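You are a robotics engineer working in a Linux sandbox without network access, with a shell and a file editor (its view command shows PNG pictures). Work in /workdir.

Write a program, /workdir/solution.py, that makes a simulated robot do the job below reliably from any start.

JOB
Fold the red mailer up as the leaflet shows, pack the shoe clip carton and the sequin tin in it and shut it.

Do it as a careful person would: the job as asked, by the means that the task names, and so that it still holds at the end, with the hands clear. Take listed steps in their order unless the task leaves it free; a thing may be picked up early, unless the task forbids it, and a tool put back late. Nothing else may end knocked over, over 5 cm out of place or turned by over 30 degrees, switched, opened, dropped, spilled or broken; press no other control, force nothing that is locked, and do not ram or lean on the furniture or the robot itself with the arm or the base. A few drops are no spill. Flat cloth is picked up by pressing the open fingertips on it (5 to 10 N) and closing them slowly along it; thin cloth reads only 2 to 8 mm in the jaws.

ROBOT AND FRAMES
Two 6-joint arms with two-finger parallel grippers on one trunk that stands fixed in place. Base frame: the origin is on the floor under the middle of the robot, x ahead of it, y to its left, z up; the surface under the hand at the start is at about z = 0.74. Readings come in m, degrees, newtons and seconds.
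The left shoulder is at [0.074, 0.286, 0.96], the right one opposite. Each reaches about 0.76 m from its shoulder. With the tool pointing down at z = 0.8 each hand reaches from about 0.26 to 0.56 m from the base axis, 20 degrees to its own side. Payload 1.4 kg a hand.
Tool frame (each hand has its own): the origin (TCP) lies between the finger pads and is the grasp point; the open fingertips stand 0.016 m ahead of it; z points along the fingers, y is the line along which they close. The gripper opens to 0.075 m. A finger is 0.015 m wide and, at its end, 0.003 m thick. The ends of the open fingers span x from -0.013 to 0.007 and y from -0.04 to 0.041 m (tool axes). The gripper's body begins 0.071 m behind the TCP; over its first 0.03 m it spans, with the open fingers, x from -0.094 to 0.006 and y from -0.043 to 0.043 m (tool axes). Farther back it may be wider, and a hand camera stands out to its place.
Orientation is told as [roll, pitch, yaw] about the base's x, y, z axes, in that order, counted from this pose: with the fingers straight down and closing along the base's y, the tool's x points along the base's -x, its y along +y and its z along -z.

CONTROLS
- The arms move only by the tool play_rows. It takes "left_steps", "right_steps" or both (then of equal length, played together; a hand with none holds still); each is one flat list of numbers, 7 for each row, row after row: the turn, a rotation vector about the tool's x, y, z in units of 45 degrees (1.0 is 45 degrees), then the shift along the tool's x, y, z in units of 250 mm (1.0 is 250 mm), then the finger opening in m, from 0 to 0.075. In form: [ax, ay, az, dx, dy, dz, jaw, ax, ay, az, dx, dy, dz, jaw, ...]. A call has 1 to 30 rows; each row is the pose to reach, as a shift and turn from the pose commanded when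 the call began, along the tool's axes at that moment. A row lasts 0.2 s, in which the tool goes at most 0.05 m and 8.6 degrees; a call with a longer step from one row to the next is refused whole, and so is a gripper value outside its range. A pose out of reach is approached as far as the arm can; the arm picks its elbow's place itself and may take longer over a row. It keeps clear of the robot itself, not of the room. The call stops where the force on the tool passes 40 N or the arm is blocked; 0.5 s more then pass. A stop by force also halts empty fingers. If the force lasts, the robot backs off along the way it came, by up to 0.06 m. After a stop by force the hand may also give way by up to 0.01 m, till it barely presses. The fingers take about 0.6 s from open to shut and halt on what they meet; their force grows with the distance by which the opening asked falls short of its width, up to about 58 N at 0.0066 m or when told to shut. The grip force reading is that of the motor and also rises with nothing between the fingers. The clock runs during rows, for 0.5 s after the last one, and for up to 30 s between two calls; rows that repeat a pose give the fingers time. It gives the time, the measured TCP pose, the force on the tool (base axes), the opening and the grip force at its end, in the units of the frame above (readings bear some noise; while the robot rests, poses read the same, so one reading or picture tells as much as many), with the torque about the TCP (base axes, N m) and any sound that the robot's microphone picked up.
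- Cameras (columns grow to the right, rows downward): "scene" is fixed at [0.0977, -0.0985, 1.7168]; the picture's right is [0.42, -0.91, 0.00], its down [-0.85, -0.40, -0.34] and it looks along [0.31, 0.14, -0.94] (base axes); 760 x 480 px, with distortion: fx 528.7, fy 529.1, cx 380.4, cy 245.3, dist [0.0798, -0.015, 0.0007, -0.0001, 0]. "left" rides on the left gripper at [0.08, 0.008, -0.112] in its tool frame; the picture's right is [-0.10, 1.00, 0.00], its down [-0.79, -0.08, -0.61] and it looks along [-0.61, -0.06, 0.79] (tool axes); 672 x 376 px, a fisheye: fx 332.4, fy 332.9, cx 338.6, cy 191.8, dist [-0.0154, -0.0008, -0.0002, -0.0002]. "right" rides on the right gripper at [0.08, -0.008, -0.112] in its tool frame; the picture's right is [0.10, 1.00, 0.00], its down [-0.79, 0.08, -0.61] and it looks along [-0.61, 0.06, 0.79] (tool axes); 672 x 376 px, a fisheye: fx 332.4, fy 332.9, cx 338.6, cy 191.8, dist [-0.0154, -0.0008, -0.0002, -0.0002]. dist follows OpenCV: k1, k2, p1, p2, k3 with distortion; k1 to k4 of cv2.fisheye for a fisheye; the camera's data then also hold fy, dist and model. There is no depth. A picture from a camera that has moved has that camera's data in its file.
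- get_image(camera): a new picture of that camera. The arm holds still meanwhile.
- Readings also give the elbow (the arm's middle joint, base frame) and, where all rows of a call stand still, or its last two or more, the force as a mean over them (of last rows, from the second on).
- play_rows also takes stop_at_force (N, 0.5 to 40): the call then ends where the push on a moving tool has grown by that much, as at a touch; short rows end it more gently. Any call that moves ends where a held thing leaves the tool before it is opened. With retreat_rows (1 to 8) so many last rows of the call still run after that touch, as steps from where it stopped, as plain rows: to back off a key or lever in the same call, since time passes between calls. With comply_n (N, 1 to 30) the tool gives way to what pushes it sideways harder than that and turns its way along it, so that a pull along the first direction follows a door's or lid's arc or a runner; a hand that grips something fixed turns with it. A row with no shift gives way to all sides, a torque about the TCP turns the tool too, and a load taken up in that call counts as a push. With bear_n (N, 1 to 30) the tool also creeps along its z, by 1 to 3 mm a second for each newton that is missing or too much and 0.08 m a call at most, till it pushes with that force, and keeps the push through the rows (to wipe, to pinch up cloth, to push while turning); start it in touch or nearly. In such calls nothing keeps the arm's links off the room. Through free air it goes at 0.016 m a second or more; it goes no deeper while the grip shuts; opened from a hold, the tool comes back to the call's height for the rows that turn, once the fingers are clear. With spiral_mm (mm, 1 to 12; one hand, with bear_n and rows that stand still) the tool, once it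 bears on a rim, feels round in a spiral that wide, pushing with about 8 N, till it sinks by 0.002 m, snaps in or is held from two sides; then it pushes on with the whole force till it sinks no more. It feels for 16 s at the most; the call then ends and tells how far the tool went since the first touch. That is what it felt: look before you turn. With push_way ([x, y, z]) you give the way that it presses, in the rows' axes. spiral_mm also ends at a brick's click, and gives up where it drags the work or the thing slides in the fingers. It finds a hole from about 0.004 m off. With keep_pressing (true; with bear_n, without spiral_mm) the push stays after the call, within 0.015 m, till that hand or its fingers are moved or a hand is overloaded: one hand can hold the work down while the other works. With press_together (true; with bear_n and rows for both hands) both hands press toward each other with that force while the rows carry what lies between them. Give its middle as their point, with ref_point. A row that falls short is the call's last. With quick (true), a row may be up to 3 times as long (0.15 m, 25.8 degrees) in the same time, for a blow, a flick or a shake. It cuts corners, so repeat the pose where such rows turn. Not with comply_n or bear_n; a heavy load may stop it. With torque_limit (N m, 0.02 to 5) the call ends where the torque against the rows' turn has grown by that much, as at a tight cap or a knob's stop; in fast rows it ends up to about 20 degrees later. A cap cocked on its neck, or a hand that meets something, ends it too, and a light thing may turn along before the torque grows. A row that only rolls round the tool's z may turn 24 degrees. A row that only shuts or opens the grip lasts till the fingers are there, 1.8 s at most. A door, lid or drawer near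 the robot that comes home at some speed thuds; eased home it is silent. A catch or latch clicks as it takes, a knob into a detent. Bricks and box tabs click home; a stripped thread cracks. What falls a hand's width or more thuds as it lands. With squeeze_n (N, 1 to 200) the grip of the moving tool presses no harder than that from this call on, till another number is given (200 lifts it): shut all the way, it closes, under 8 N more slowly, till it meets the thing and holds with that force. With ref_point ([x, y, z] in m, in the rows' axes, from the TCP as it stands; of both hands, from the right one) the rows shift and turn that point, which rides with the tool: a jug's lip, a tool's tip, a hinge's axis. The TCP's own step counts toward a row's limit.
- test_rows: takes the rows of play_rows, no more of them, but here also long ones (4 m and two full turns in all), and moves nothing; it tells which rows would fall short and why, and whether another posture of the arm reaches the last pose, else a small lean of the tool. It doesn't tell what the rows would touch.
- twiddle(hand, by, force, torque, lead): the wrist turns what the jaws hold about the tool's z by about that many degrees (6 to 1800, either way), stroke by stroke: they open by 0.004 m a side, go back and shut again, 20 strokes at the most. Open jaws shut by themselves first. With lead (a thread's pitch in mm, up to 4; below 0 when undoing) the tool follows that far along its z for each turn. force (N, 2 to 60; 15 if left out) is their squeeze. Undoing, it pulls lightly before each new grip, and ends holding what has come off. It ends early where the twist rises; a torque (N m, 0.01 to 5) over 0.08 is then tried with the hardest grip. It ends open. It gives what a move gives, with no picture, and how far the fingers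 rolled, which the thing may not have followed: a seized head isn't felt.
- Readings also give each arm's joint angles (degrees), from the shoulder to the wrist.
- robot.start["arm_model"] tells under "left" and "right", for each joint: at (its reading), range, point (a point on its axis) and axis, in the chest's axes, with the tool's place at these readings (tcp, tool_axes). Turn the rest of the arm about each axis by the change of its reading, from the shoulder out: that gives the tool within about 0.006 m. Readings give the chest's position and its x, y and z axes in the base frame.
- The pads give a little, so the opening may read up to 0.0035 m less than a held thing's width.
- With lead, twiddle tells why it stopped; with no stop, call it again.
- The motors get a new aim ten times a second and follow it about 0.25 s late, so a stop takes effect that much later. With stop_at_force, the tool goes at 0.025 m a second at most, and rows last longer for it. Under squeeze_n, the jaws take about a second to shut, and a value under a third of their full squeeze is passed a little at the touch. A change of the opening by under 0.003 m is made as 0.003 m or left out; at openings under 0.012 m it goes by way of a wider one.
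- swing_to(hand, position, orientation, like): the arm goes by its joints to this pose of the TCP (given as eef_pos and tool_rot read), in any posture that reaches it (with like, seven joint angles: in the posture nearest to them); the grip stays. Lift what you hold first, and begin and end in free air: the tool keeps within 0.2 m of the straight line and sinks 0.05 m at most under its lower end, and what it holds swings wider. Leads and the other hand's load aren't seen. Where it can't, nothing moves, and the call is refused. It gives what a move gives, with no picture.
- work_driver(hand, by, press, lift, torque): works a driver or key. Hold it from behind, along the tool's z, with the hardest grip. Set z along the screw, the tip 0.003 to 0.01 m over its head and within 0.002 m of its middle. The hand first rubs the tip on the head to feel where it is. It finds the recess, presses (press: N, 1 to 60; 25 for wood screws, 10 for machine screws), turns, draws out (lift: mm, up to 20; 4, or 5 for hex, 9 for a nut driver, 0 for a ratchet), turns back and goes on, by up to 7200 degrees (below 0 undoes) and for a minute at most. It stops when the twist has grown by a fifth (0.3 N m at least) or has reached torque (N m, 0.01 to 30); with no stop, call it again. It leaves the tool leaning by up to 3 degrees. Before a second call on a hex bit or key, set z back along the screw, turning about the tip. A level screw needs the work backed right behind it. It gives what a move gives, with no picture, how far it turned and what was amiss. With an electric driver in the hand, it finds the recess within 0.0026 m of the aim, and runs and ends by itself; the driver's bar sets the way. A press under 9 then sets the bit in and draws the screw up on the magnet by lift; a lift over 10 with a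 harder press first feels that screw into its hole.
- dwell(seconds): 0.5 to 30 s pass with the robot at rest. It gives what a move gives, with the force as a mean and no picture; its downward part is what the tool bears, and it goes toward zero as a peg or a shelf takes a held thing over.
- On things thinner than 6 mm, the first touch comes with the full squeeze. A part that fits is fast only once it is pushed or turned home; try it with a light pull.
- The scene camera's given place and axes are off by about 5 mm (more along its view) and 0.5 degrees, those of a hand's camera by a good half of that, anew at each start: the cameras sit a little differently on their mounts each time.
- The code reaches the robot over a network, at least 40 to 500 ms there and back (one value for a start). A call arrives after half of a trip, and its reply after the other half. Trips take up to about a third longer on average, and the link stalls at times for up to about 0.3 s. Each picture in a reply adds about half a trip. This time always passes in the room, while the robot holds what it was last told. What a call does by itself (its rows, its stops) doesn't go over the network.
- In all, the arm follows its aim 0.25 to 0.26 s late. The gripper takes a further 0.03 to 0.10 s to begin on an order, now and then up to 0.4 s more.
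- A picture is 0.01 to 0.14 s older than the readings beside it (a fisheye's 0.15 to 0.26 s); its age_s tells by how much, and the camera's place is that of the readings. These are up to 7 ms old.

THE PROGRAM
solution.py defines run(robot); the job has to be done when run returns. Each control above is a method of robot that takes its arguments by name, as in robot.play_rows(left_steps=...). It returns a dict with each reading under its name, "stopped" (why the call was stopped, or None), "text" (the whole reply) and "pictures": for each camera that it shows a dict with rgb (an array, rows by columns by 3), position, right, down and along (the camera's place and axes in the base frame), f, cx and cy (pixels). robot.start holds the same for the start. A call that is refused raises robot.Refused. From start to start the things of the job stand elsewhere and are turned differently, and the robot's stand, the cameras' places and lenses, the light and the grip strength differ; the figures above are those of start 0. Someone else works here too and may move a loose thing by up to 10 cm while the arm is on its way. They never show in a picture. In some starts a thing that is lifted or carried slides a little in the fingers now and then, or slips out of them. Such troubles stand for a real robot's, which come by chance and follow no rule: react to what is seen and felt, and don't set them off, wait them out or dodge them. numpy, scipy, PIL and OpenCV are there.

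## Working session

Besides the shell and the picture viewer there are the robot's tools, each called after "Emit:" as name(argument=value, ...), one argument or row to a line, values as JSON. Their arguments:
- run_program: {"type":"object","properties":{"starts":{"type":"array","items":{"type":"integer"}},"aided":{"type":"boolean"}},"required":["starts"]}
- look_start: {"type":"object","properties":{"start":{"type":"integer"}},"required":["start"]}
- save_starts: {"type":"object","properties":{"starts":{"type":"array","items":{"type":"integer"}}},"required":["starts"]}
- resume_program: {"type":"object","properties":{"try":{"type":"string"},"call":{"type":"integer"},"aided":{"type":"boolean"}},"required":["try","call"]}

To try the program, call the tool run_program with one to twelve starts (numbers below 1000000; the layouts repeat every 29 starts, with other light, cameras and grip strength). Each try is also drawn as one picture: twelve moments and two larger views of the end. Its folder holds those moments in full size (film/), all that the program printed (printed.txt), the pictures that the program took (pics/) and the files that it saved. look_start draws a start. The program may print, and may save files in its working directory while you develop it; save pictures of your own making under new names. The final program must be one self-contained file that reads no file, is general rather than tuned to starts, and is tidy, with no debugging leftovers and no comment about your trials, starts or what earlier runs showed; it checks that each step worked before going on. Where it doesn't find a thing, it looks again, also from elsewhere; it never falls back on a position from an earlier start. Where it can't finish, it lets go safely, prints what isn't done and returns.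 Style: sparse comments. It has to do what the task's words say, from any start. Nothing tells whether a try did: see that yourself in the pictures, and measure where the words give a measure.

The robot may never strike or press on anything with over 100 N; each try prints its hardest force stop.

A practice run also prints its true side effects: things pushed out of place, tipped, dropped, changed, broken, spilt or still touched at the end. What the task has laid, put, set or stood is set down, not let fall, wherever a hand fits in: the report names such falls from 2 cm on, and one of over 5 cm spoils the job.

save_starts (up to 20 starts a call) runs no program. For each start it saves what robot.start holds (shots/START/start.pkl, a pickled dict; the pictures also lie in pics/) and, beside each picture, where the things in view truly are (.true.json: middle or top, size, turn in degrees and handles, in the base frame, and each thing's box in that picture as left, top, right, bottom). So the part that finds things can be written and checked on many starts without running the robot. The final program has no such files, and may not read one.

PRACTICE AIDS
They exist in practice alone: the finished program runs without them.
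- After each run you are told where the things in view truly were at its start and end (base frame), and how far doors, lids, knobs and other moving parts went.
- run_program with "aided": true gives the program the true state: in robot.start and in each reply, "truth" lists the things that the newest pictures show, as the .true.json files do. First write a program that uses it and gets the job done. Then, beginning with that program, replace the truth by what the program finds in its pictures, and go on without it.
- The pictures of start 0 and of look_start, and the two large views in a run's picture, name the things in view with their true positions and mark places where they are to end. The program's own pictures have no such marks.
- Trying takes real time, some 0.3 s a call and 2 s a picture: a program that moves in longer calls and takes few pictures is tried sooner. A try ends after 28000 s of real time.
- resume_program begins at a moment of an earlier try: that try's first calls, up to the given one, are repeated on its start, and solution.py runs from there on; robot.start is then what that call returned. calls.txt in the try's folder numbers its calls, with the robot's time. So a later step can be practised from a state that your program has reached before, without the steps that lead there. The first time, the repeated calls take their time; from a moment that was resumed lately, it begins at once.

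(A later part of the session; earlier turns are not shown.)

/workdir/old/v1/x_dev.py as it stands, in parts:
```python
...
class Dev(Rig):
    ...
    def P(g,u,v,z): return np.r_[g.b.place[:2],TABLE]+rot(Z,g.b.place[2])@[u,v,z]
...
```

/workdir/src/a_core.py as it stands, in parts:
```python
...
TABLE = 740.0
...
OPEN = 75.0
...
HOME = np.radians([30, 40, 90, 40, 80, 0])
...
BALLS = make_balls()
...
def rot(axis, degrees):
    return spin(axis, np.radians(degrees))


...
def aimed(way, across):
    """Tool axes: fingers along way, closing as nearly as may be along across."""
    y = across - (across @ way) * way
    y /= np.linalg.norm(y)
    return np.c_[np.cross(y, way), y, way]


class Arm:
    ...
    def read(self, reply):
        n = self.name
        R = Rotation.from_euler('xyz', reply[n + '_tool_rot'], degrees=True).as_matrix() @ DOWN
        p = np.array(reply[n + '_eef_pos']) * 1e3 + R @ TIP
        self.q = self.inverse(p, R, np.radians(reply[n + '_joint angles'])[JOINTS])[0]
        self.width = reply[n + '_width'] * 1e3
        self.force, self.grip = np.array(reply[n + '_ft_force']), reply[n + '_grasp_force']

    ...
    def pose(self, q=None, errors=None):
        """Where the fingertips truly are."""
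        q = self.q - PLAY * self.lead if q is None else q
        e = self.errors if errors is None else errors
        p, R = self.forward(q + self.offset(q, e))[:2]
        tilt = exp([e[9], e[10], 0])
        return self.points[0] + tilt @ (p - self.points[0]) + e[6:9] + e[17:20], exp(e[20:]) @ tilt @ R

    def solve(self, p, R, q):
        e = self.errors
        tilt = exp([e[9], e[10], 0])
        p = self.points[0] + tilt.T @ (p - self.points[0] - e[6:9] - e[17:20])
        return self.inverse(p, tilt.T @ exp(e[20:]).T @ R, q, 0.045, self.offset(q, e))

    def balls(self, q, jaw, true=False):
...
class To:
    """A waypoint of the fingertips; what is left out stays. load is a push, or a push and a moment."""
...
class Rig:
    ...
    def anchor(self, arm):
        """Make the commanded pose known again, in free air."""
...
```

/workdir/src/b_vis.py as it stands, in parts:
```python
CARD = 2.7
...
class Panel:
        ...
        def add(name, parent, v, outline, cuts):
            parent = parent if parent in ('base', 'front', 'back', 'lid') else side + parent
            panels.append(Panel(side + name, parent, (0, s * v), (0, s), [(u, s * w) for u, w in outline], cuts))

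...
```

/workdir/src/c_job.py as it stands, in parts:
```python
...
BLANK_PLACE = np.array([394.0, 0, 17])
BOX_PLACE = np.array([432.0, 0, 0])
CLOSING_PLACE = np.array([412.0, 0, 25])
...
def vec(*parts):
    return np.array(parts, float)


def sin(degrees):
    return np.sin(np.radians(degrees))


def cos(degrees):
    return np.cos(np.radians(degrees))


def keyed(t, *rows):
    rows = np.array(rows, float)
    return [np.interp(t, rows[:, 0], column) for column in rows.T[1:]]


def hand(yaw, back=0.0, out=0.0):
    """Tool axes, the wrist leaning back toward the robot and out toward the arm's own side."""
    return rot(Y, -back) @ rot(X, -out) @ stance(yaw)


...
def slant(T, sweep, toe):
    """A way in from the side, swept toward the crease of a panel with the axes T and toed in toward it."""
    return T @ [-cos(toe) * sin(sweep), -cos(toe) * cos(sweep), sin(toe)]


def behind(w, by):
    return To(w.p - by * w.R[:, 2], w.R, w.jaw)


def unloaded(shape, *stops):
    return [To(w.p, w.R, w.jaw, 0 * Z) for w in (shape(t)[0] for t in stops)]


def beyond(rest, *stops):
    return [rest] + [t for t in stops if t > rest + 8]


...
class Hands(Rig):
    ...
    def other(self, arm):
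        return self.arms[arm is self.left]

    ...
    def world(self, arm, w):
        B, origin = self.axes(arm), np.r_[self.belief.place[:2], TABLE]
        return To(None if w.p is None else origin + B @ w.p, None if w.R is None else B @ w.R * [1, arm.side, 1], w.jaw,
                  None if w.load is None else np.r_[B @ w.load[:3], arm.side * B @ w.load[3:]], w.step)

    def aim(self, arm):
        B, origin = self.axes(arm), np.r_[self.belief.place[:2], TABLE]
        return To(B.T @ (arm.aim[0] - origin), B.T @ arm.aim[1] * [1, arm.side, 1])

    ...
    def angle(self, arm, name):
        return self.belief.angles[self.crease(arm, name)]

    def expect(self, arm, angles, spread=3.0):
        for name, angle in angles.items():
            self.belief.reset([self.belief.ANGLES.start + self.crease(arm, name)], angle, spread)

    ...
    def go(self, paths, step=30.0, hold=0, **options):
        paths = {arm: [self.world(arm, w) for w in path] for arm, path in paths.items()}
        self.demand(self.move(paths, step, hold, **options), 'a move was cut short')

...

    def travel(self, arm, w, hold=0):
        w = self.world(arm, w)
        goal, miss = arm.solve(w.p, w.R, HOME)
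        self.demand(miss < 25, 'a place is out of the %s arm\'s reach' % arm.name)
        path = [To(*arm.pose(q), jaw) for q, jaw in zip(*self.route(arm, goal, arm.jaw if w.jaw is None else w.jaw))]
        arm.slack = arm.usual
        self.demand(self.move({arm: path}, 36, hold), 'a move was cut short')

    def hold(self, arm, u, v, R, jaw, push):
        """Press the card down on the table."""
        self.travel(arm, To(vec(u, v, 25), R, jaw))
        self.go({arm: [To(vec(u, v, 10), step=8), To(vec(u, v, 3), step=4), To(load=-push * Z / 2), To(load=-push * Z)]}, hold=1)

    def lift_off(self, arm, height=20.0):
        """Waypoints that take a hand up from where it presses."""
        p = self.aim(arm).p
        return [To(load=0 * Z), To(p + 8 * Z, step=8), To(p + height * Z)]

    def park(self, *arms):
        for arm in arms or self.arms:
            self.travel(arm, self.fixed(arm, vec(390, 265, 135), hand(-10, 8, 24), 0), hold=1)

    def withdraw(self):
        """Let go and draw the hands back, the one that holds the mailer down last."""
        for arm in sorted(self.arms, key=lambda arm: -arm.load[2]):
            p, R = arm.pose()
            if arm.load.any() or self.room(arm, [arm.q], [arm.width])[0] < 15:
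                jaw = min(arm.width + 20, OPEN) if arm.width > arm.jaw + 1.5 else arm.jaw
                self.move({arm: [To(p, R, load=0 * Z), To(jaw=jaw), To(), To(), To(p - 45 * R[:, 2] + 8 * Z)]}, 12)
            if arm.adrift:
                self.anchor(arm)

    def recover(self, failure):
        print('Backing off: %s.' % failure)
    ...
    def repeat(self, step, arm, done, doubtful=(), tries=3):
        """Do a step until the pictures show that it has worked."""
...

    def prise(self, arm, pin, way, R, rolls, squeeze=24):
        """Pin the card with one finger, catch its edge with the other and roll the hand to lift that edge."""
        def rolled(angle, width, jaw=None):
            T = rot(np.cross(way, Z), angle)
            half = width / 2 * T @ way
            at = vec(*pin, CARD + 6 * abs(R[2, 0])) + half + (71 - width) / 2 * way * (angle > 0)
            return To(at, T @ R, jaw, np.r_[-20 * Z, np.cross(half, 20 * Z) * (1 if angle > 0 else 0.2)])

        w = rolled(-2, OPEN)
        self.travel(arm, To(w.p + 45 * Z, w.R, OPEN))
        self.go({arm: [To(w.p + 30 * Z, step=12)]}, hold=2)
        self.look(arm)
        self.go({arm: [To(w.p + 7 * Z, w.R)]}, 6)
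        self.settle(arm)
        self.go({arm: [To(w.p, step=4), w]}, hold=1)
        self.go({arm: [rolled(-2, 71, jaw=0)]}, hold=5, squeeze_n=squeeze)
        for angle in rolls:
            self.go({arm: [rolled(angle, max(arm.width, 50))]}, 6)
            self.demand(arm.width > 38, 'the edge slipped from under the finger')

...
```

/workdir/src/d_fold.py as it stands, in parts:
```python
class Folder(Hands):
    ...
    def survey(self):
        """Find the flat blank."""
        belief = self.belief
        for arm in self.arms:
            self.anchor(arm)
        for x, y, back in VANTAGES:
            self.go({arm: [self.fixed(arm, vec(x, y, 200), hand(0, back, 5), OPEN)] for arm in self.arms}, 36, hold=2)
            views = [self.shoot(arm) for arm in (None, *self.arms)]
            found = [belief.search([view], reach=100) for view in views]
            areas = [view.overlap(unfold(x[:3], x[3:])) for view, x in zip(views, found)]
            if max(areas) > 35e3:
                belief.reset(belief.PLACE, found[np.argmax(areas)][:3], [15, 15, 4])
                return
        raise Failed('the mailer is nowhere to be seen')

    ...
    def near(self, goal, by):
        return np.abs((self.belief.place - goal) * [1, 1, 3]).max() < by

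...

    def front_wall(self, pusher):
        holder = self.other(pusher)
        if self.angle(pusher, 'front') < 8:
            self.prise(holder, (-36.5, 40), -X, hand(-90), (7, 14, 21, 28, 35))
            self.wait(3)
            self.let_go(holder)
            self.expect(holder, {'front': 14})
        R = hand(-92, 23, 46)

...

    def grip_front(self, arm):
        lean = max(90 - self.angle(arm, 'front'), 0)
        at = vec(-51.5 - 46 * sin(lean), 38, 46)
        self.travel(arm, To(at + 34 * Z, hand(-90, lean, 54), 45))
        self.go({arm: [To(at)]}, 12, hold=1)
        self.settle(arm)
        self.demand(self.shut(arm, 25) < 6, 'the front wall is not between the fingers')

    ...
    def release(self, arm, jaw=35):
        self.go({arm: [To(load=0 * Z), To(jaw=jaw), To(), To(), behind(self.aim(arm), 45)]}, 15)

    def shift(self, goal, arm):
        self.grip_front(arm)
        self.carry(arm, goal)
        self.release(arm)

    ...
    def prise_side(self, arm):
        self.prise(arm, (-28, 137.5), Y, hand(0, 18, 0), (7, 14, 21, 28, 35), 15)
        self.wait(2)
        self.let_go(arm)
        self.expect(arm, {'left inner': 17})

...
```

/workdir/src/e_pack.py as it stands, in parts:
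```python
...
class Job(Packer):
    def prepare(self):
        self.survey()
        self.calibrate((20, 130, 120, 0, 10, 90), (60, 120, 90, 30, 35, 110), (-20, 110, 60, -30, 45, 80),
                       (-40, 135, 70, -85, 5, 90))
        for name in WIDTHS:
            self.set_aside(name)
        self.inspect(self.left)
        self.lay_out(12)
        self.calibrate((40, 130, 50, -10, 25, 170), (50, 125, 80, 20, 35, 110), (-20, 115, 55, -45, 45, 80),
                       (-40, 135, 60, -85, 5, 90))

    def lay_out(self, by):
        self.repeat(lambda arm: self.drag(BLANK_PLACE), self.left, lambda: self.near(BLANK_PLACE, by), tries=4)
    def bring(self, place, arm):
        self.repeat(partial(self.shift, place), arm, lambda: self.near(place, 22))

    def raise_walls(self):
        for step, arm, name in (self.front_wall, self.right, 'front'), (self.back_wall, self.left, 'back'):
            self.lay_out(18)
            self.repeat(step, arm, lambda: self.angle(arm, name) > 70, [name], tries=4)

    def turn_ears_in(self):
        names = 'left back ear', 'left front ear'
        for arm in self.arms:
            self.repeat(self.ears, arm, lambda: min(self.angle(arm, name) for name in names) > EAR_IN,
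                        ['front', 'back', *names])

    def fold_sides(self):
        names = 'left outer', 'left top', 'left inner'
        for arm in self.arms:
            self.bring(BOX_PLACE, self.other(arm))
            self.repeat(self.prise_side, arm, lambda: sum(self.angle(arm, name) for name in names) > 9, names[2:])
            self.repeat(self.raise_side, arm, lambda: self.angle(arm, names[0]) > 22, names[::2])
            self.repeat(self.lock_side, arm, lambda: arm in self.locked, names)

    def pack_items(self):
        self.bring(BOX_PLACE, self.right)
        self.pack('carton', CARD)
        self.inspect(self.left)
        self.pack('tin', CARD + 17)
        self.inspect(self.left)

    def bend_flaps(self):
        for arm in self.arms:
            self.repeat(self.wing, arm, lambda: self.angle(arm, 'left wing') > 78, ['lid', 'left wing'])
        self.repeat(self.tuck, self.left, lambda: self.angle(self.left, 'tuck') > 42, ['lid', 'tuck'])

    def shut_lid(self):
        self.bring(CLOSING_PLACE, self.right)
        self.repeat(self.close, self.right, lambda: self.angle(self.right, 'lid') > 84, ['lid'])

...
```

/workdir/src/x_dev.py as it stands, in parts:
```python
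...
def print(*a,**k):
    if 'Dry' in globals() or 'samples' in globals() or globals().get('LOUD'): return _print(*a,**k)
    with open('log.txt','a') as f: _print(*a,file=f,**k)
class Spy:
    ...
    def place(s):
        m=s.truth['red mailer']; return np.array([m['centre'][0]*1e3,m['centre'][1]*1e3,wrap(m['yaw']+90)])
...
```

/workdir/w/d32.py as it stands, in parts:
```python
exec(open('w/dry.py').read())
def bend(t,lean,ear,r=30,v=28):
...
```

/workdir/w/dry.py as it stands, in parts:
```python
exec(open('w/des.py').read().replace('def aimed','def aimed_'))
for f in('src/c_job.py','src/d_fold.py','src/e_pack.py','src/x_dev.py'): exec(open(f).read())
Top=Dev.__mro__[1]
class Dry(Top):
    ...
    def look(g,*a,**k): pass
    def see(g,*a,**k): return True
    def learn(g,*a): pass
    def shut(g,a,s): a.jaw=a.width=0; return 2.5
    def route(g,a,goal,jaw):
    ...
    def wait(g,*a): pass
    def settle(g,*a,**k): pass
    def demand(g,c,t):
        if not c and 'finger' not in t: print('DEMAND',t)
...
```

Emit:
resume_program(
  try="runs/076_start26",
  call=106,
  aided=true,
)

```text
start 26: the program ran to its end; ended at 193 s after 2 calls; force stops 0; side effects: none; picture: runs/077_start26/film.png
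truly, at the start (base frame, m): red mailer middle [0.452, -0.048, 0.741], turned -59.0 degrees; shoe clip carton middle [0.51, -0.447, 0.748], turned -150.0 degrees; red mailer inside top [0.455, -0.046, 0.743], turned -59.0 degrees; sequin tin middle [0.477, 0.259, 0.748], turned -126.0 degrees; red mailer left inner wall middle [0.358, 0.109, 0.741], turned to -0.0 degrees (shut 90.0, open 0.0); red mailer left wall top middle [0.375, 0.081, 0.741], turned to -0.0 degrees (shut 90.0, open 0.0); red mailer left outer wall middle [0.391, 0.053, 0.741], turned to -0.0 degrees (shut 90.0, open 0.0); red mailer right front ear middle [0.438, -0.182, 0.741], turned to -0.0 degrees (shut 90.0, open 0.0); red mailer left front ear middle [0.328, 0.003, 0.741], turned to -0.0 degrees (shut 90.0, open 0.0); red mailer front wall middle [0.382, -0.09, 0.741], turned to 0.0 degrees (shut 90.0, open 0.0); red mailer left back ear middle [0.465, 0.085, 0.741], turned to 0.0 degrees (shut 90.0, open 0.0); red mailer right outer wall middle [0.512, -0.15, 0.741], turned to -0.0 degrees (shut 90.0, open 0.0); red mailer right wall top middle [0.529, -0.178, 0.741], turned to -0.0 degrees (shut 90.0, open 0.0); red mailer right inner wall middle [0.545, -0.206, 0.741], turned to -0.0 degrees (shut 90.0, open 0.0); red mailer left lid wing middle [0.539, 0.118, 0.741], turned to 0.0 degrees (shut 90.0, open 0.0); red mailer back wall middle [0.521, -0.007, 0.741], turned to -0.0 degrees (shut 90.0, open 0.0)
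truly, at the end (base frame, m): red mailer middle [0.4, -0.006, 0.742], turned -70.0 degrees; shoe clip carton middle [0.409, -0.388, 0.748], turned -140.0 degrees; red mailer inside top [0.404, -0.005, 0.743], turned -70.0 degrees; sequin tin middle [0.407, 0.386, 0.748], turned -96.0 degrees; red mailer front wall middle [0.324, -0.034, 0.742], turned to 0.1 degrees (shut 90.0, open 0.0); red mailer left front ear middle [0.288, 0.067, 0.742], turned to 0.0 degrees (shut 90.0, open 0.0); red mailer left outer wall middle [0.359, 0.104, 0.742], turned to 0.4 degrees (shut 90.0, open 0.0); red mailer right front ear middle [0.362, -0.135, 0.742], turned to 0.0 degrees (shut 90.0, open 0.0); red mailer right inner wall middle [0.463, -0.178, 0.742], turned to -0.0 degrees (shut 90.0, open 0.0); red mailer back wall middle [0.476, 0.021, 0.742], turned to 0.0 degrees (shut 90.0, open 0.0); red mailer left wall top middle [0.348, 0.135, 0.742], turned to 0.2 degrees (shut 90.0, open 0.0); red mailer right outer wall middle [0.441, -0.117, 0.742], turned to 0.3 degrees (shut 90.0, open 0.0); red mailer right wall top middle [0.452, -0.148, 0.742], turned to 0.1 degrees (shut 90.0, open 0.0); red mailer left back ear middle [0.438, 0.122, 0.742], turned to 0.1 degrees (shut 90.0, open 0.0); red mailer left inner wall middle [0.337, 0.165, 0.742], turned to -0.0 degrees (shut 90.0, open 0.0); red mailer right back ear middle [0.512, -0.08, 0.742], turned to 0.1 degrees (shut 90.0, open 0.0)
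truly, parts that move: red mailer left inner wall turns from 90 (shut) to 0 (open) degrees: -0 at the start, -0 to -0 on the way, -0 at the end; red mailer left wall top turns from 90 (shut) to 0 (open) degrees: -0 at the start, -0 to 0.2 on the way, 0.2 at the end; red mailer left outer wall turns from 90 (shut) to 0 (open) degrees: -0 at the start, -0 to 0.4 on the way, 0.4 at the end; red mailer right front ear turns from 90 (shut) to 0 (open) degrees: -0 at the start, -0 to -0 on the way, 0 at the end; red mailer left front ear turns from 90 (shut) to 0 (open) degrees: -0 at the start, -0 to -0 on the way, 0 at the end; red mailer front wall turns from 90 (shut) to 0 (open) degrees: 0 at the start, 0 to 11.1 on the way, 0.1 at the end; red mailer left back ear turns from 90 (shut) to 0 (open) degrees: 0 at the start, 0 to 0.1 on the way, 0.1 at the end; red mailer right outer wall turns from 90 (shut) to 0 (open) degrees: -0 at the start, -0 to 0.5 on the way, 0.3 at the end
['clock: 188.2', 'left_eef_pos: [0.3258, -0.0079, 0.7674]', 'left_tool_rot: [-9.9, -3.1, -74.0]', 'left_ft_force: [-5.5, 6.4, 0.9]', 'left_ft_torque: [0.04, -0.08, 0.06]', 'left_width: 0.03', 'left_grasp_force: 0.0', 'left_joint angles: [47.7, 52.0, 0.0, 78.9, 50.7, 79.7, -26.7]', 'left_elbow: [0.213, 0.1311, 1.1221]', "left joints allow a turn about the tool's z of: [90.0, -150.0]"]
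#107 withdraw l[-59 31 65]e[2 -18 51] |  box[400 -6 20 0] 
['clock: 191.4', 'left_eef_pos: [0.343, -0.0177, 0.8776]', 'left_tool_rot: [-4.2, -6.7, -74.6]', 'left_ft_force: [-1.5, 0.2, -2.4]', 'left_ft_torque: [-0.03, -0.01, 0.03]', 'left_width: 0.05', 'left_grasp_force: 0.0', 'left_joint angles: [48.3, 42.2, 0.0, 69.3, 64.4, 83.3, -26.3]', 'left_elbow: [0.1911, 0.1529, 1.1548]', "left joints allow a turn about the tool's z of: [90.0, -150.0]"]
[341.8  -5.8 825.1] [342.4 -19.8 861.8]
['clock: 192.5', 'left_eef_pos: [0.3416, -0.0176, 0.8778]', 'left_tool_rot: [-4.4, -6.4, -74.7]', 'left_ft_force: [2.0, -1.8, 0.4]', 'left_ft_torque: [0.07, 0.05, -0.01]', 'left_width: 0.05', 'left_grasp_force: 0.1', 'left_joint angles: [48.4, 42.3, 0.0, 69.2, 64.7, 83.2, -26.3]', 'left_elbow: [0.191, 0.1519, 1.155]']
```

```bash
cd /workdir && mkdir -p old/v4 && cp src/* old/v4/ && python - <<'EOF'
s=open('src/c_job.py').read()
a=s.index("    def prise(self"); 
s=s[:a]+'''    def prise(self, arm, crease, way, length, R):
        """Pin the card at a crease with one finger, catch the flap's edge with the other and roll the hand to lift it."""
        def rolled(angle, width):
            T = rot(np.cross(way, Z), angle)
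            half = width / 2 * T @ way
            pin = vec(*crease, CARD + 6 * abs(R[2, 0])) - np.clip(width - length, 0, 5) * way
            return To(pin + half, T @ R, load=np.r_[-20 * Z, np.cross(half, 20 * Z) * (1 if angle > 0 else 0.2)])

        wide = min(length + 11, OPEN)
        w = rolled(-2, wide)
        self.travel(arm, To(w.p + 45 * Z, w.R, OPEN))
        self.go({arm: [To(w.p + 30 * Z, step=12)]}, hold=2)
        self.look(arm)
        self.go({arm: [To(w.p + 7 * Z, w.R, wide)]}, 6)
        self.settle(arm)
        self.go({arm: [To(w.p, step=4), w]}, hold=1)
        self.go({arm: [To(rolled(-2, length + 5).p, jaw=length - 7)]}, hold=5, squeeze_n=26)
        for angles in [7], [14], [21, 28, 35]:
            self.go({arm: [rolled(angle, max(arm.width + 3, length)) for angle in angles]}, 5)
        self.wait(3)
        w = rolled(35, length)
        self.go({arm: [To(load=w.load / 4), To(jaw=min(length + 4, OPEN), load=0 * Z), To(),
                       To(w.p - 15 * w.R[:, 2], step=8), To(w.p - 15 * w.R[:, 2] + 20 * Z)]})
'''
s=s.replace('''    def travel(self, arm, w, hold=0):
        w = self.world(arm, w)
''','''    def travel(self, arm, w, hold=0):
        if arm.adrift or np.linalg.norm(arm.pose()[0] - arm.aim[0]) > 15:
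            self.anchor(arm)
        w = self.world(arm, w)
''')
s=s.replace('''            if arm.adrift:
                self.anchor(arm)

''','''            self.anchor(arm)

''')
s=s.replace("BOX_PLACE = np","BENDING_PLACE = np.array([416.0, 0, 11])\nBOX_PLACE = np")
open('src/c_job.py','w').write(s)

s=open('src/d_fold.py').read()
a=s.index("    def front_wall(self"); b=s.index("    def grip_front(self")
s=s[:a]+'''    def prise_front(self, arm):
        self.prise(arm, (-51.5, 40), -X, 58.5, hand(-90))
        self.expect(arm, {'front': 16})

    def front_wall(self, holder):
        """Push the front wall up and well over, so that it springs back to upright."""
        pusher, R = self.other(holder), hand(-92, 23, 46)

        def shape(t):
            r, over = keyed(t, (66, 58.5, 13), (92, 44, 0))
            moment, skew = keyed(t, (14, 340, 35), (36, 300, 25), (70, 280, 8), (100, 290, 0), (135, 290, -15),
                                 (147, 400, -15))
            moment *= np.clip((t - rest) / 22, 0, 1)
            T = rot(Y, t)
            edge = vec(-51.5, 55, CARD / 2) + T @ [-r, 0, -CARD / 2]
            tip = edge + min(over, (edge[2] - 11) / -R[2, 2]) * R[:, 2]
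            return To(tip + 25 * R[:, 1], R, 50, moment / r * T @ [sin(skew) / cos(skew), 0, 1]), T, {'front': t}

        self.hold(holder, 12, 15, hand(-30, -16, 38), 0, 20)
        rest = self.angle(pusher, 'front')
        w, = unloaded(shape, rest)
        self.travel(pusher, To(w.p + [0, 10, 45], R, OPEN), hold=2)
        self.look(pusher)
        self.go({pusher: [To(w.p + [-11, 0, 22], jaw=50), To(w.p + [-10, 0, 0], step=5)]})
        self.settle(pusher)
        self.sweep({pusher: shape}, beyond(rest, 25, 38, 55, 72, 90, 108, 125, 138, 147), limit=1.5)
        self.wait(3)
        self.go({pusher: unloaded(shape, 140, 120, 100, 75)}, 12)
        self.expect(holder, {'front': 85})
        self.go({pusher: [behind(self.aim(pusher), 50)], holder: self.lift_off(holder)})

    def prise_wing(self, arm):
        self.prise(arm, (172, 77.2), Y, 49.3, hand(0, 20, 0))
        self.expect(arm, {'left wing': 16})

    def lift_back(self, lifter):
        """Get a finger under the wing and raise the back wall by the lid."""
        holder, rest = self.other(lifter), self.angle(lifter, 'back')

        def shape(t):
            r, v, sweep, toe, jaw, moment = keyed(
                t, (0, 114, 92, -32, -20, 75, 340), (12, 111, 78, -22, -22, 75, 340), (30, 106, 60, -6, -23, 75, 340),
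                (45, 104, 58, 7, -19, 70, 320), (70, 104, 58, 20, -6, 45, 270), (92, 104, 58, 24, 4, 40, 270))
            T = rot(Y, -t)
            R = aimed(slant(T, sweep, toe), -rot(Y, -min(t, 21 + 0.7 * t))[:, 2])
            tip = np.maximum(vec(51.5, v, CARD / 2) + T @ [r, 0, -CARD / 2], [-99, 0, 3])
            moment *= np.clip((t - rest) / 12, 0, 1)
            return To(tip - jaw / 2 * R[:, 1], R, jaw, moment / r * T[:, 2]), T, {'back': t}

        def beside(t):
            w, = unloaded(shape, t)
            return To(w.p - (1.3 * t + 62) * w.R[:, 2] * [1, 1, min(t / 20, 1)], w.R, w.jaw)

        self.hold(holder, -6, 45, hand(-95, 6, 28), 0, 20)
        start = max(rest - 12, 0)
        w = beside(start)
        self.travel(lifter, To(w.p + 25 * Z, w.R, w.jaw))
        self.go({lifter: [To(w.p + 5 * Z)]}, 8)
        self.settle(lifter)
        self.go({lifter: [w, *unloaded(shape, start)]}, 8)
        self.sweep({lifter: shape}, beyond(start, 15, 35, 55, 75, 92), limit=1.5)
        self.wait(2)
        self.expect(holder, {'back': 48})
        self.go({lifter: unloaded(shape, 80, 60, 45, 34) + [beside(34)]}, 16)
        self.go({holder: self.lift_off(holder)})

    def bend_back(self, arm):
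        """Take the back wall by its ear and bend it well over. The hand bears straight down, so nothing slides."""
        rest, ear = self.angle(arm, 'back'), self.angle(arm, 'left back ear')

        def shape(t, moment=0, push=9, toe=None):
            toe = np.interp(t, [40, 55, 90, 120, 140], [24, 14, 0, -6, -16]) if toe is None else toe
            T = rot(Y, -t) @ rot(X, toe)
            tip = vec(51.5, 85, CARD / 2) + T @ [28, 26, 0]
            couple = np.cross(vec(51.5, 70, 0) - tip, -push * Z) - moment * Y
            return To(tip, T @ rot(Y, 90) @ hand(-90, 0, 54), load=np.r_[-push * Z, couple])

        w, at = shape(rest), shape(rest, toe=ear).p
        self.travel(arm, behind(To(at, w.R, 40), 55))
        self.go({arm: [To(at)]}, 10, hold=1)
        self.settle(arm, within=2)
        self.demand(1 < self.shut(arm, 50) < 6, 'the ear is not between the fingers')
        self.go({arm: [w]}, 6)
        for angles in np.linspace(rest + 8, 100, 6), np.linspace(108, 142, 5):
            self.go({arm: [shape(t, np.interp(t, [rest, rest + 25, 130, 142], [0, 290, 290, 400])) for t in angles]}, 8)
        self.wait(3)
        self.go({arm: [shape(t, (t - 80) * 3.5) for t in np.linspace(132, 82, 6)]}, 12)
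        self.expect(arm, {'back': 80, 'left back ear': 0})
        self.release(arm)

'''+s[b:]
a=s.index("        self.prise(arm, (-28, 137.5)"); b=s.index("        self.expect(arm, {'left inner': 17})")
s=s[:a]+"        self.prise(arm, (-28, 147.3), Y, 64.1, hand(0, 18, 0))\n"+s[b:]
open('src/d_fold.py','w').write(s)

s=open('src/e_pack.py').read()
a=s.index("    def raise_walls(self"); b=s.index("    def turn_ears_in(self")
s=s[:a]+'''    def raise_walls(self):
        arm = self.left

        def until(step, name, least, *others, tries=3):
            self.repeat(step, arm, lambda: self.angle(arm, name) > least, [name, *others], tries)

        until(self.prise_front, 'front', 8, tries=4)
        until(self.front_wall, 'front', 74, 'left front ear', 'right front ear')
        self.bring(BLANK_PLACE, self.right)
        until(self.prise_wing, 'left wing', 8, tries=4)
        until(self.lift_back, 'back', 38, 'left wing')
        self.bring(BENDING_PLACE, self.right)
        until(self.bend_back, 'back', 66, 'left back ear')

'''+s[b:]
s=s.replace('''                       (-40, 135, 60, -85, 5, 90))
''','''                       (-40, 135, 60, -85, 5, 90))
        self.park()
''')
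s=s.replace("lambda: self.near(place, 22))","lambda: self.near(place, 15))")
open('src/e_pack.py','w').write(s)
s=open('w/dry.py').read()
s=s.replace("    def learn(g,*a): pass","    def learn(g,*a): pass\n    def anchor(g,*a): pass")
open('w/dry.py','w').write(s)
EOF
cat > w/d33.py <<'EOF'
exec(open('w/dry.py').read())
for d in (0,0,0),(10,8,-3),(-10,-8,3):
    print('==',d); g=Dry(BLANK_PLACE+d); g.park(); g.prise_front(L); g.park(); g.front_wall(L); g.park(); g.prise_wing(L); g.park(); g.lift_back(L); g.park()
    g.shift(BENDING_PLACE+d,R); g.park(); g.bend_back(L); g.park()
EOF
python w/d33.py | cut -c1-200
```

```text
== (0, 0, 0)
prise:277 l tip-fr0
prise:279 l tip-fr0@[-79 40 4]
prise:279 l tip-fr0
prise:279 l tip-fr0@[-79 40 13]
prise:282 l tip-fr0@[-75 40 19]
front_wall:90 r body5@[-94 49 43]
  sweep25 r fr4
  sweep38 r fr4
  sweep55 r fr5
  sweep72 r fr4
  sweep90 r fr5
front_wall:94 r tip-fr1@[4 54 41]
prise:276 l tip-lid0@[172 102 4]
prise:277 l tip-lid0 tip-lw0
prise:279 l tip-lid0@[172 100 6] tip-lw0@[172 100 6]
prise:279 l tip-lid1 tip-lw0
prise:279 l ext3@[172 97 19] tip-lid1@[172 100 14] tip-lw0@[172 100 14] MISS-6@[172 97 19] J11(4)@[172 97 19]
prise:282 l MISS-52@[167 89 40] J3(4)@[172 97 19] ext0@[172 97 19] tip-lid0@[172 97 19] tip-lw0@[172 97 19]
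lift_back:120 r fr4@[-6 45 3] rfe3@[-6 45 3]
lift_back:124 l J11(4)@[141 131 43]
lift_back:126 l J9(4)@[141 131 38] table4@[141 131 38] lw0@[172 81 38] tip-lw0@[172 81 38]
  sweep15 l lw0
  sweep35 l lw0
  sweep55 l lid1 lw0
  sweep75 l lid0 tu3 lw0
  sweep92 l lid5 tu7 lw3
lift_back:130 l lw0@[88 51 101] lid2@[102 47 96] tip-lid0@[95 49 99] tip-lw0@[95 49 99]
lift_back:131 r fr4@[-6 45 3] rfe3@[-6 45 3]
carry:169 r fr0@[-64 39 46] tip-fr0@[-64 39 46]
carry:170 r fr0 tip-fr0
release:173 r fr0@[-56 38 46] tip-fr0@[-56 38 46]
bend_back:149 l lbe7 lw0 tip-lbe1
bend_back:151 l lbe7@[63 110 28] lw0@[63 110 28]
bend_back:151 l body9@[34 110 24]
release:173 l lbe3@[54 111 29] lw0@[54 111 29] tip-lbe0@[54 111 29]
== (10, 8, -3)
prise:277 l tip-fr0
prise:279 l tip-fr0@[-79 40 4]
prise:279 l tip-fr0
prise:279 l tip-fr0@[-79 40 13]
prise:282 l tip-fr0@[-75 40 19] ext45@[-67 40 52] J12(4)@[-67 40 52]
front_wall:90 r body4@[-94 49 43]
  sweep25 r fr4
  sweep38 r fr4
  sweep55 r fr5
  sweep72 r fr4
  sweep90 r fr5
front_wall:94 r tip-fr1@[4 54 41]
prise:276 l tip-lid0@[172 102 4]
prise:277 l tip-lid0 tip-lw0
prise:279 l tip-lid0@[172 100 6] tip-lw0@[172 100 6]
prise:279 l ext47 tip-lid1 tip-lw0
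prise:279 l ext5@[172 99 16] tip-lid1@[172 100 14] tip-lw0@[172 100 14] MISS-14@[172 97 19]
prise:282 l MISS-14@[172 97 19] ext1@[167 89 50] tip-lid0@[172 97 19] tip-lw0@[172 97 19] J3(4)@[167 89 50]
lift_back:120 r fr4@[-6 45 3] rfe3@[-6 45 3]
lift_back:126 l table4@[141 131 38] lw0@[172 81 38] tip-lw0@[172 81 38]
  sweep15 l lw0
  sweep35 l lw0
  sweep55 l lid1 lw0
  sweep75 l lid0 tu3 lw0
  sweep92 l lid5 tu7 lw3
lift_back:130 l lw0@[88 51 101] lid2@[102 47 96] tip-lid0@[95 49 99] tip-lw0@[95 49 99]
lift_back:131 r fr4@[-6 45 3] rfe3@[-6 45 3]
carry:169 r fr0@[-64 39 46] tip-fr0@[-64 39 46]
carry:170 r fr0 tip-fr0
release:173 r fr0@[-56 38 46] tip-fr0@[-56 38 46]
bend_back:149 l lbe7 lw0 tip-lbe1
bend_back:151 l lbe7@[63 110 28] lw0@[63 110 28]
release:173 l lbe3@[54 111 29] lw0@[54 111 29] tip-lbe0@[54 111 29]
== (-10, -8, 3)
prise:277 l tip-fr0
prise:279 l tip-fr0@[-79 40 4]
prise:279 l tip-fr0
prise:279 l tip-fr0@[-79 40 13]
prise:282 l tip-fr0@[-75 40 19]
front_wall:90 r body7@[-94 49 43]
  sweep25 r fr4
  sweep38 r fr4
  sweep55 r fr5
  sweep72 r fr4
  sweep90 r fr5
front_wall:94 r tip-fr1@[4 54 41]
prise:276 l tip-lid0@[172 102 4]
prise:277 l tip-lid0 tip-lw0
prise:279 l tip-lid0@[172 100 6] tip-lw0@[172 100 6]
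prise:279 l tip-lid1 tip-lw0
prise:279 l ext0@[172 97 19] tip-lid1@[172 100 14] tip-lw0@[172 100 14] MISS-2@[172 97 19] J3(4)@[172 97 19]
prise:282 l MISS-10@[167 89 50] J3(4)@[172 97 19] ext0@[172 97 19] tip-lid0@[172 97 19] tip-lw0@[172 97 19]
lift_back:120 r fr4@[-6 45 3] rfe3@[-6 45 3]
lift_back:124 l J3(4)@[141 131 43]
lift_back:126 l J3(4)@[141 131 38] table4@[141 131 38] lw0@[172 81 38] tip-lw0@[172 81 38]
  sweep15 l J9(4) lw0
  sweep35 l lw0
  sweep55 l lid1 lw0
  sweep75 l lid0 tu3 lw0
  sweep92 l lid5 tu7 lw3
lift_back:130 l lw0@[88 51 101] lid2@[102 47 96] tip-lid0@[95 49 99] tip-lw0@[95 49 99]
lift_back:131 r fr4@[-6 45 3] rfe3@[-6 45 3]
carry:169 r fr0@[-64 38 46] tip-fr0@[-64 38 46]
carry:170 r fr0 tip-fr0
release:173 r fr0@[-56 38 46] tip-fr0@[-56 38 46]
bend_back:149 l lbe7 lw0 tip-lbe1
bend_back:151 l lbe7@[63 110 28] lw0@[63 110 28]
bend_back:151 l body-8@[34 110 24]
bend_back:153 l body-1@[35 110 25]
release:173 l lbe3@[54 111 29] lw0@[54 111 29] tip-lbe0@[54 111 29]
```

```bash
cd /workdir && cat > w/d34.py <<'EOF'
exec(open('w/dry.py').read())
g=Dry(BLANK_PLACE,fr=85)
def sc(w):
    w=g.world(L,w); q,m=L.solve(w.p,w.R,HOME); M=np.degrees(np.minimum(q-L.limits[:,0],L.limits[:,1]-q)); P=L.balls(q,75,True)
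    return '%sJ%d=%.0f e%.0f z%.0f'%('M%.0f '%m if m>1 else '',M.argmin()+1,M.min(),np.degrees(q[2]),(P[:,2]-BALLS[:,5])[BALLS[:,5]>6].min()-TABLE)
for d in (0,0,0),(12,8,-4),(-12,-8,4):
    g.belief.place[:]=BLANK_PLACE+d
    for sw in -32,-24,-16:
      for toe in -20,-23:
        Rr=aimed(slant(np.eye(3),sw,toe),-Z); tip=vec(165,92,3)-37.5*Rr[:,1]
        print(d,sw,toe,sc(To(tip,Rr)),'|',sc(To(tip-62*Rr[:,2]*[1,1,0],Rr)))
    for lean in 25,32,38:
        print('  wing',lean,[sc(To(vec(168,100,z),rot(X,a)@hand(0,lean,0))) for a,z in((0,4),(28,16),(35,19),(35,45))])
EOF
python w/d34.py
```

```text
(0, 0, 0) -32 -20 J4=16 e128 z25 | J4=10 e139 z25
(0, 0, 0) -32 -23 J4=23 e127 z29 | J4=17 e138 z29
(0, 0, 0) -24 -20 J4=24 e123 z25 | J4=22 e132 z25
(0, 0, 0) -24 -23 J4=31 e122 z29 | J4=29 e131 z29
(0, 0, 0) -16 -20 J4=35 e117 z25 | J5=31 e124 z25
(0, 0, 0) -16 -23 J5=39 e116 z29 | J5=33 e123 z29
  wing 25 ['J4=72 e93 z73', 'J4=33 e55 z60', 'J4=18 e38 z54', 'J4=14 e36 z80']
  wing 32 ['J5=68 e101 z61', 'J4=45 e69 z56', 'J4=34 e57 z50', 'J4=30 e56 z76']
  wing 38 ['J5=63 e107 z45', 'J5=43 e78 z51', 'J5=38 e68 z46', 'J5=38 e68 z72']
(12, 8, -4) -32 -20 J4=24 e120 z24 | J4=19 e130 z25
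(12, 8, -4) -32 -23 J4=30 e119 z29 | J4=26 e130 z29
(12, 8, -4) -24 -20 J4=33 e114 z25 | J4=33 e123 z25
(12, 8, -4) -24 -23 J4=40 e113 z29 | J5=37 e122 z29
(12, 8, -4) -16 -20 J5=33 e107 z25 | J5=28 e113 z25
(12, 8, -4) -16 -23 J5=35 e106 z29 | J5=30 e112 z29
  wing 25 ['J2=69 e87 z73', 'J4=33 e49 z60', 'J4=17 e28 z54', 'J4=13 e25 z80']
  wing 32 ['J5=70 e96 z61', 'J5=47 e65 z56', 'J4=37 e54 z50', 'J4=34 e53 z76']
  wing 38 ['J5=66 e103 z45', 'J5=44 e76 z51', 'J5=39 e67 z46', 'J5=39 e66 z72']
(-12, -8, 4) -32 -20 J4=8 e136 z25 | M2 J4=3 e146 z27
(-12, -8, 4) -32 -23 J4=15 e135 z29 | J4=7 e146 z29
(-12, -8, 4) -24 -20 J4=16 e131 z25 | J4=11 e141 z25
(-12, -8, 4) -24 -23 J4=22 e130 z29 | J4=18 e140 z29
(-12, -8, 4) -16 -20 J4=25 e126 z25 | J4=26 e134 z25
(-12, -8, 4) -16 -23 J4=32 e125 z29 | J4=32 e133 z29
  wing 25 ['J5=71 e99 z73', 'J4=32 e61 z60', 'J4=18 e45 z54', 'J4=14 e43 z80']
  wing 32 ['J5=65 e106 z61', 'J4=42 e72 z56', 'J4=30 e60 z50', 'J4=27 e59 z76']
  wing 38 ['J5=61 e111 z46', 'J5=42 e80 z52', 'J5=38 e70 z47', 'J4=37 e69 z73']
```

```bash
cd /workdir && python - <<'EOF'
s=open('src/d_fold.py').read()
s=s.replace("(0, 114, 92, -32, -20, 75, 340), (12, 111, 78, -22, -22, 75, 340), (30, 106, 60, -6, -23, 75, 340)","(0, 114, 92, -17, -21, 75, 340), (12, 111, 78, -12, -22, 75, 340), (30, 106, 60, -2, -23, 75, 340)")
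s=s.replace("(45, 104, 58, 7, -19, 70, 320), (70, 104, 58, 20, -6, 45, 270), (92,","(45, 104, 58, 8, -19, 70, 320), (70, 104, 58, 20, -6, 50, 270), (90,")
s=s.replace("55, 75, 92), limit","55, 75, 90), limit")
s=s.replace("(172, 77.2), Y, 49.3, hand(0, 20, 0)","(170, 77.2), Y, 49.3, hand(0, 34, 0)")
s=s.replace("self.hold(holder, -6, 45, hand(-95, 6, 28), 0, 20)","self.hold(holder, -3, 45, hand(-92, 2, 24), 0, 20)")
s=s.replace("[24, 14, 0, -6, -16]","[24, 14, 0, -8, -18]")
open('src/d_fold.py','w').write(s)
s=open('src/c_job.py').read()
s=s.replace("[416.0, 0, 11]","[423.0, 0, 10]")
open('src/c_job.py','w').write(s)
EOF
cat > w/d33.py <<'EOF'
exec(open('w/dry.py').read())
class V:
    def __init__(s,g): s.g=g
    def spot(s,name,c,*a): return (1,*s.g.items[name])
Dry.shoot=lambda g,arm: V(g)
Dry.shut=lambda g,a,s: (setattr(a,'jaw',0),setattr(a,'width',50 if s==14 else 2.5),a.width)[-1]
Dry.inspect=lambda g,a,d=(): g.park()
for d in (0,0,0),:
    print('==',d); g=Dry(BLANK_PLACE+d); g.items=dict(tin=vec(410,385,0),carton=vec(410,-385,40)); g.spots=dict(g.items); g.park(); g.raise_walls(); print('-- ears'); g.belief.angles[1]=70; g.turn_ears_in(); print('-- sides'); 
    cs=g.click_side; g.click_side=lambda a:(cs(a),g.locked.add(a)); g.fold_sides(); print('-- pack'); g.inside=lambda s:True; g.pack_items(); print('-- flaps'); g.bend_flaps(); print('-- lid'); g.shut_lid()
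EOF
python w/d33.py | sed -E 's/ tip-[a-z]+[0-9](@\[[^]]*\])?//g' | grep -vE '^ *[a-z_]+:?[0-9]+ [lr]$' | cut -c1-160
```

```text
== (0, 0, 0)
front_wall:90 r body5@[-94 49 43]
  sweep25 r fr4
  sweep38 r fr4
  sweep55 r fr5
  sweep72 r fr4
  sweep90 r fr5
prise:279 l ext40@[170 97 20]
prise:282 l ext35@[162 90 50]
lift_back:126 l table5@[153 135 38] lw0@[169 79 38]
  sweep15 l lw0
  sweep35 l lw0
  sweep55 l lid1 lw0
  sweep75 l lid0 tu3 lw0
  sweep90 l lid5 tu7 lw3
lift_back:130 l lw0@[87 51 101] lid1@[101 47 96]
carry:169 r fr0@[-56 38 47]
carry:170 r fr0
release:173 r fr0@[-56 38 46]
bend_back:149 l lbe7 lw0
bend_back:151 l lbe7@[63 110 28] lw0@[63 110 28]
release:173 l lbe3@[54 111 29] lw0@[54 111 29]
-- ears
carry:169 r fr0@[-56 43 46] rfe7@[-56 43 46]
carry:170 r fr0
  route ear:196 l n18 t0.1 room 109..3..3
ear:202 l lbe0@[32 62 32]
ear:202 l lfe0@[-23 64 26]
release:173 r fr1@[-56 38 46]
carry:169 l fr0
carry:170 l fr0
  route ear:196 r n18 t0.1 room 87..5..5
  sweep30 r rbe8
ear:202 r rbe0@[30 62 31]
ear:202 r rfe0@[-23 64 26]
release:173 l fr0@[-53 38 46]
-- sides
prise:279 l lfe0@[-28 174 23] fr8@[-28 174 23] lbe3@[-28 174 23]
prise:282 l fr1@[-33 165 35] lfe0@[-28 174 23] lbe0@[-28 174 23]
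raise_side:249 r rfe7@[-10 32 3]
raise_side:254 l table5@[-18 211 27]
raise_side:258 l li3@[-18 142 99]
raise_side:259 r rfe7@[-10 32 3]
steady:232 r rfe0@[20 85 16] rbe4@[20 85 16]
  sweep145 l lw5
  sweep165 l lw3
  sweep185 l lw5
  sweep220 l lfe6 lo4 lt4
  sweep260 l lfe1 lo1 lt3 li4 lw4
pinch_side:282 l lfe4@[-12 80 12] lo5@[-12 80 12] lw0@[-12 80 12] lbe5@[-12 80 12] lt7@[-12 80 12]
pinch_side:284 l lbe8@[-12 80 12] lw0@[-12 80 12]
click_side:298 l gap20rackC/l4@[-4 82 92]
release:173 r rfe0@[20 85 16] rbe5@[20 85 16]
prise:279 r W-tuck8@[-28 177 16] rfe0@[-28 174 23] fr8@[-28 174 23] rbe6@[-28 174 23]
prise:282 r fr1@[-33 165 35] rfe0@[-28 174 23] rbe3@[-28 174 23]
  route raise_side:249 l n35 t2.0 room 101..6..6
raise_side:249 l lid3@[-10 32 3] lw0@[-10 32 10] W-tuck9@[-10 32 3] lo4@[-10 32 3] lt2@[-10 32 3] li3@[-10 32 3] lfe7@[-10 32 3]
  route raise_side:251 r n17 t0.1 room 84..-26..-26
raise_side:254 r table5@[-18 211 27]
  sweep80 r rw3
raise_side:258 r ri3@[-18 142 99]
raise_side:259 l lid3@[-10 32 3] lfe7@[-10 32 3] lo4@[-10 32 3] lt2@[-10 32 3] li3@[-10 32 3] lw0@[-10 32 3] W-tuck9@[-10 32 3]
steady:230 l lw0@[22 85 20]
steady:232 l lfe0@[21 85 19] lbe4@[21 85 19] lo0@[21 85 19] lt0@[21 85 19] li0@[21 85 19] lw4@[21 85 19]
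  sweep220 r rfe6 ro4 rt4
  sweep260 r rfe1 ro1 rt3 ri4
pinch_side:282 r rfe4@[-12 80 12] ro5@[-12 80 12] rt7@[-12 80 12]
click_side:298 r gap20rackC/l4@[-4 82 92]
release:173 l lfe0@[20 85 16] lbe5@[20 85 16] lo0@[20 85 16] lt0@[20 85 16] li0@[20 85 16]
  route park:186 l n33 t2.9 room 10..10..98
-- pack
DEMAND the carton has slipped
put_in:109 r W-tuck6@[10 0 16]
put_in:112 r W-tuck6@[10 0 16]
DEMAND the tin has slipped
-- flaps
grip_front:161 r rt7@[-53 38 46] ri7@[-53 38 46]
carry:169 r fr0 rt7 ri7
carry:170 r fr0 rt6 ri6
hold_front:140 r fr0 rt6 ri6
wing:163 l lw0@[47 43 113]
release:173 r fr0@[-53 38 46] rt6@[-53 38 46] ri6@[-53 38 46]
grip_front:161 l lt7@[-53 38 46] li7@[-53 38 46]
carry:169 l fr0 lt7 li7
carry:170 l fr0 lt6 li6
hold_front:140 l fr0 lt6 li6
wing:163 r rw0@[54 43 113]
release:173 l fr0@[-53 38 46] lt6@[-53 38 46] li6@[-53 38 46]
grip_front:161 r rt7@[-53 38 46] ri7@[-53 38 46]
carry:169 r fr0@[-53 38 47] rt7@[-65 38 46] ri7@[-65 38 46]
carry:170 r fr0 rt6 ri6
hold_front:140 r fr0 rt6 ri6
  route tuck:183 l n37 t0.2 room 99..-1..-1
tuck:184 l ext4@[92 9 178] tu6@[82 26 199]
  sweep20 l ext44 tu0
  sweep45 l tu0
  sweep70 l tu0
  sweep97 l tu0
  sweep124 l tu0
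  sweep185 l tu0
  sweep200 l tu0
tuck:192 l tu3@[25 9 171]
carry:169 r fr0@[-46 31 46] rt7@[-53 38 47] ri7@[-53 38 47]
carry:170 r fr0 rt6 ri6
release:173 r fr0@[-53 38 46] rt6@[-53 38 46] ri6@[-53 38 46] J12(6)@[-54 74 73]
-- lid
close:231 r lid0@[-34 12 63] tu0@[-34 12 63]
```

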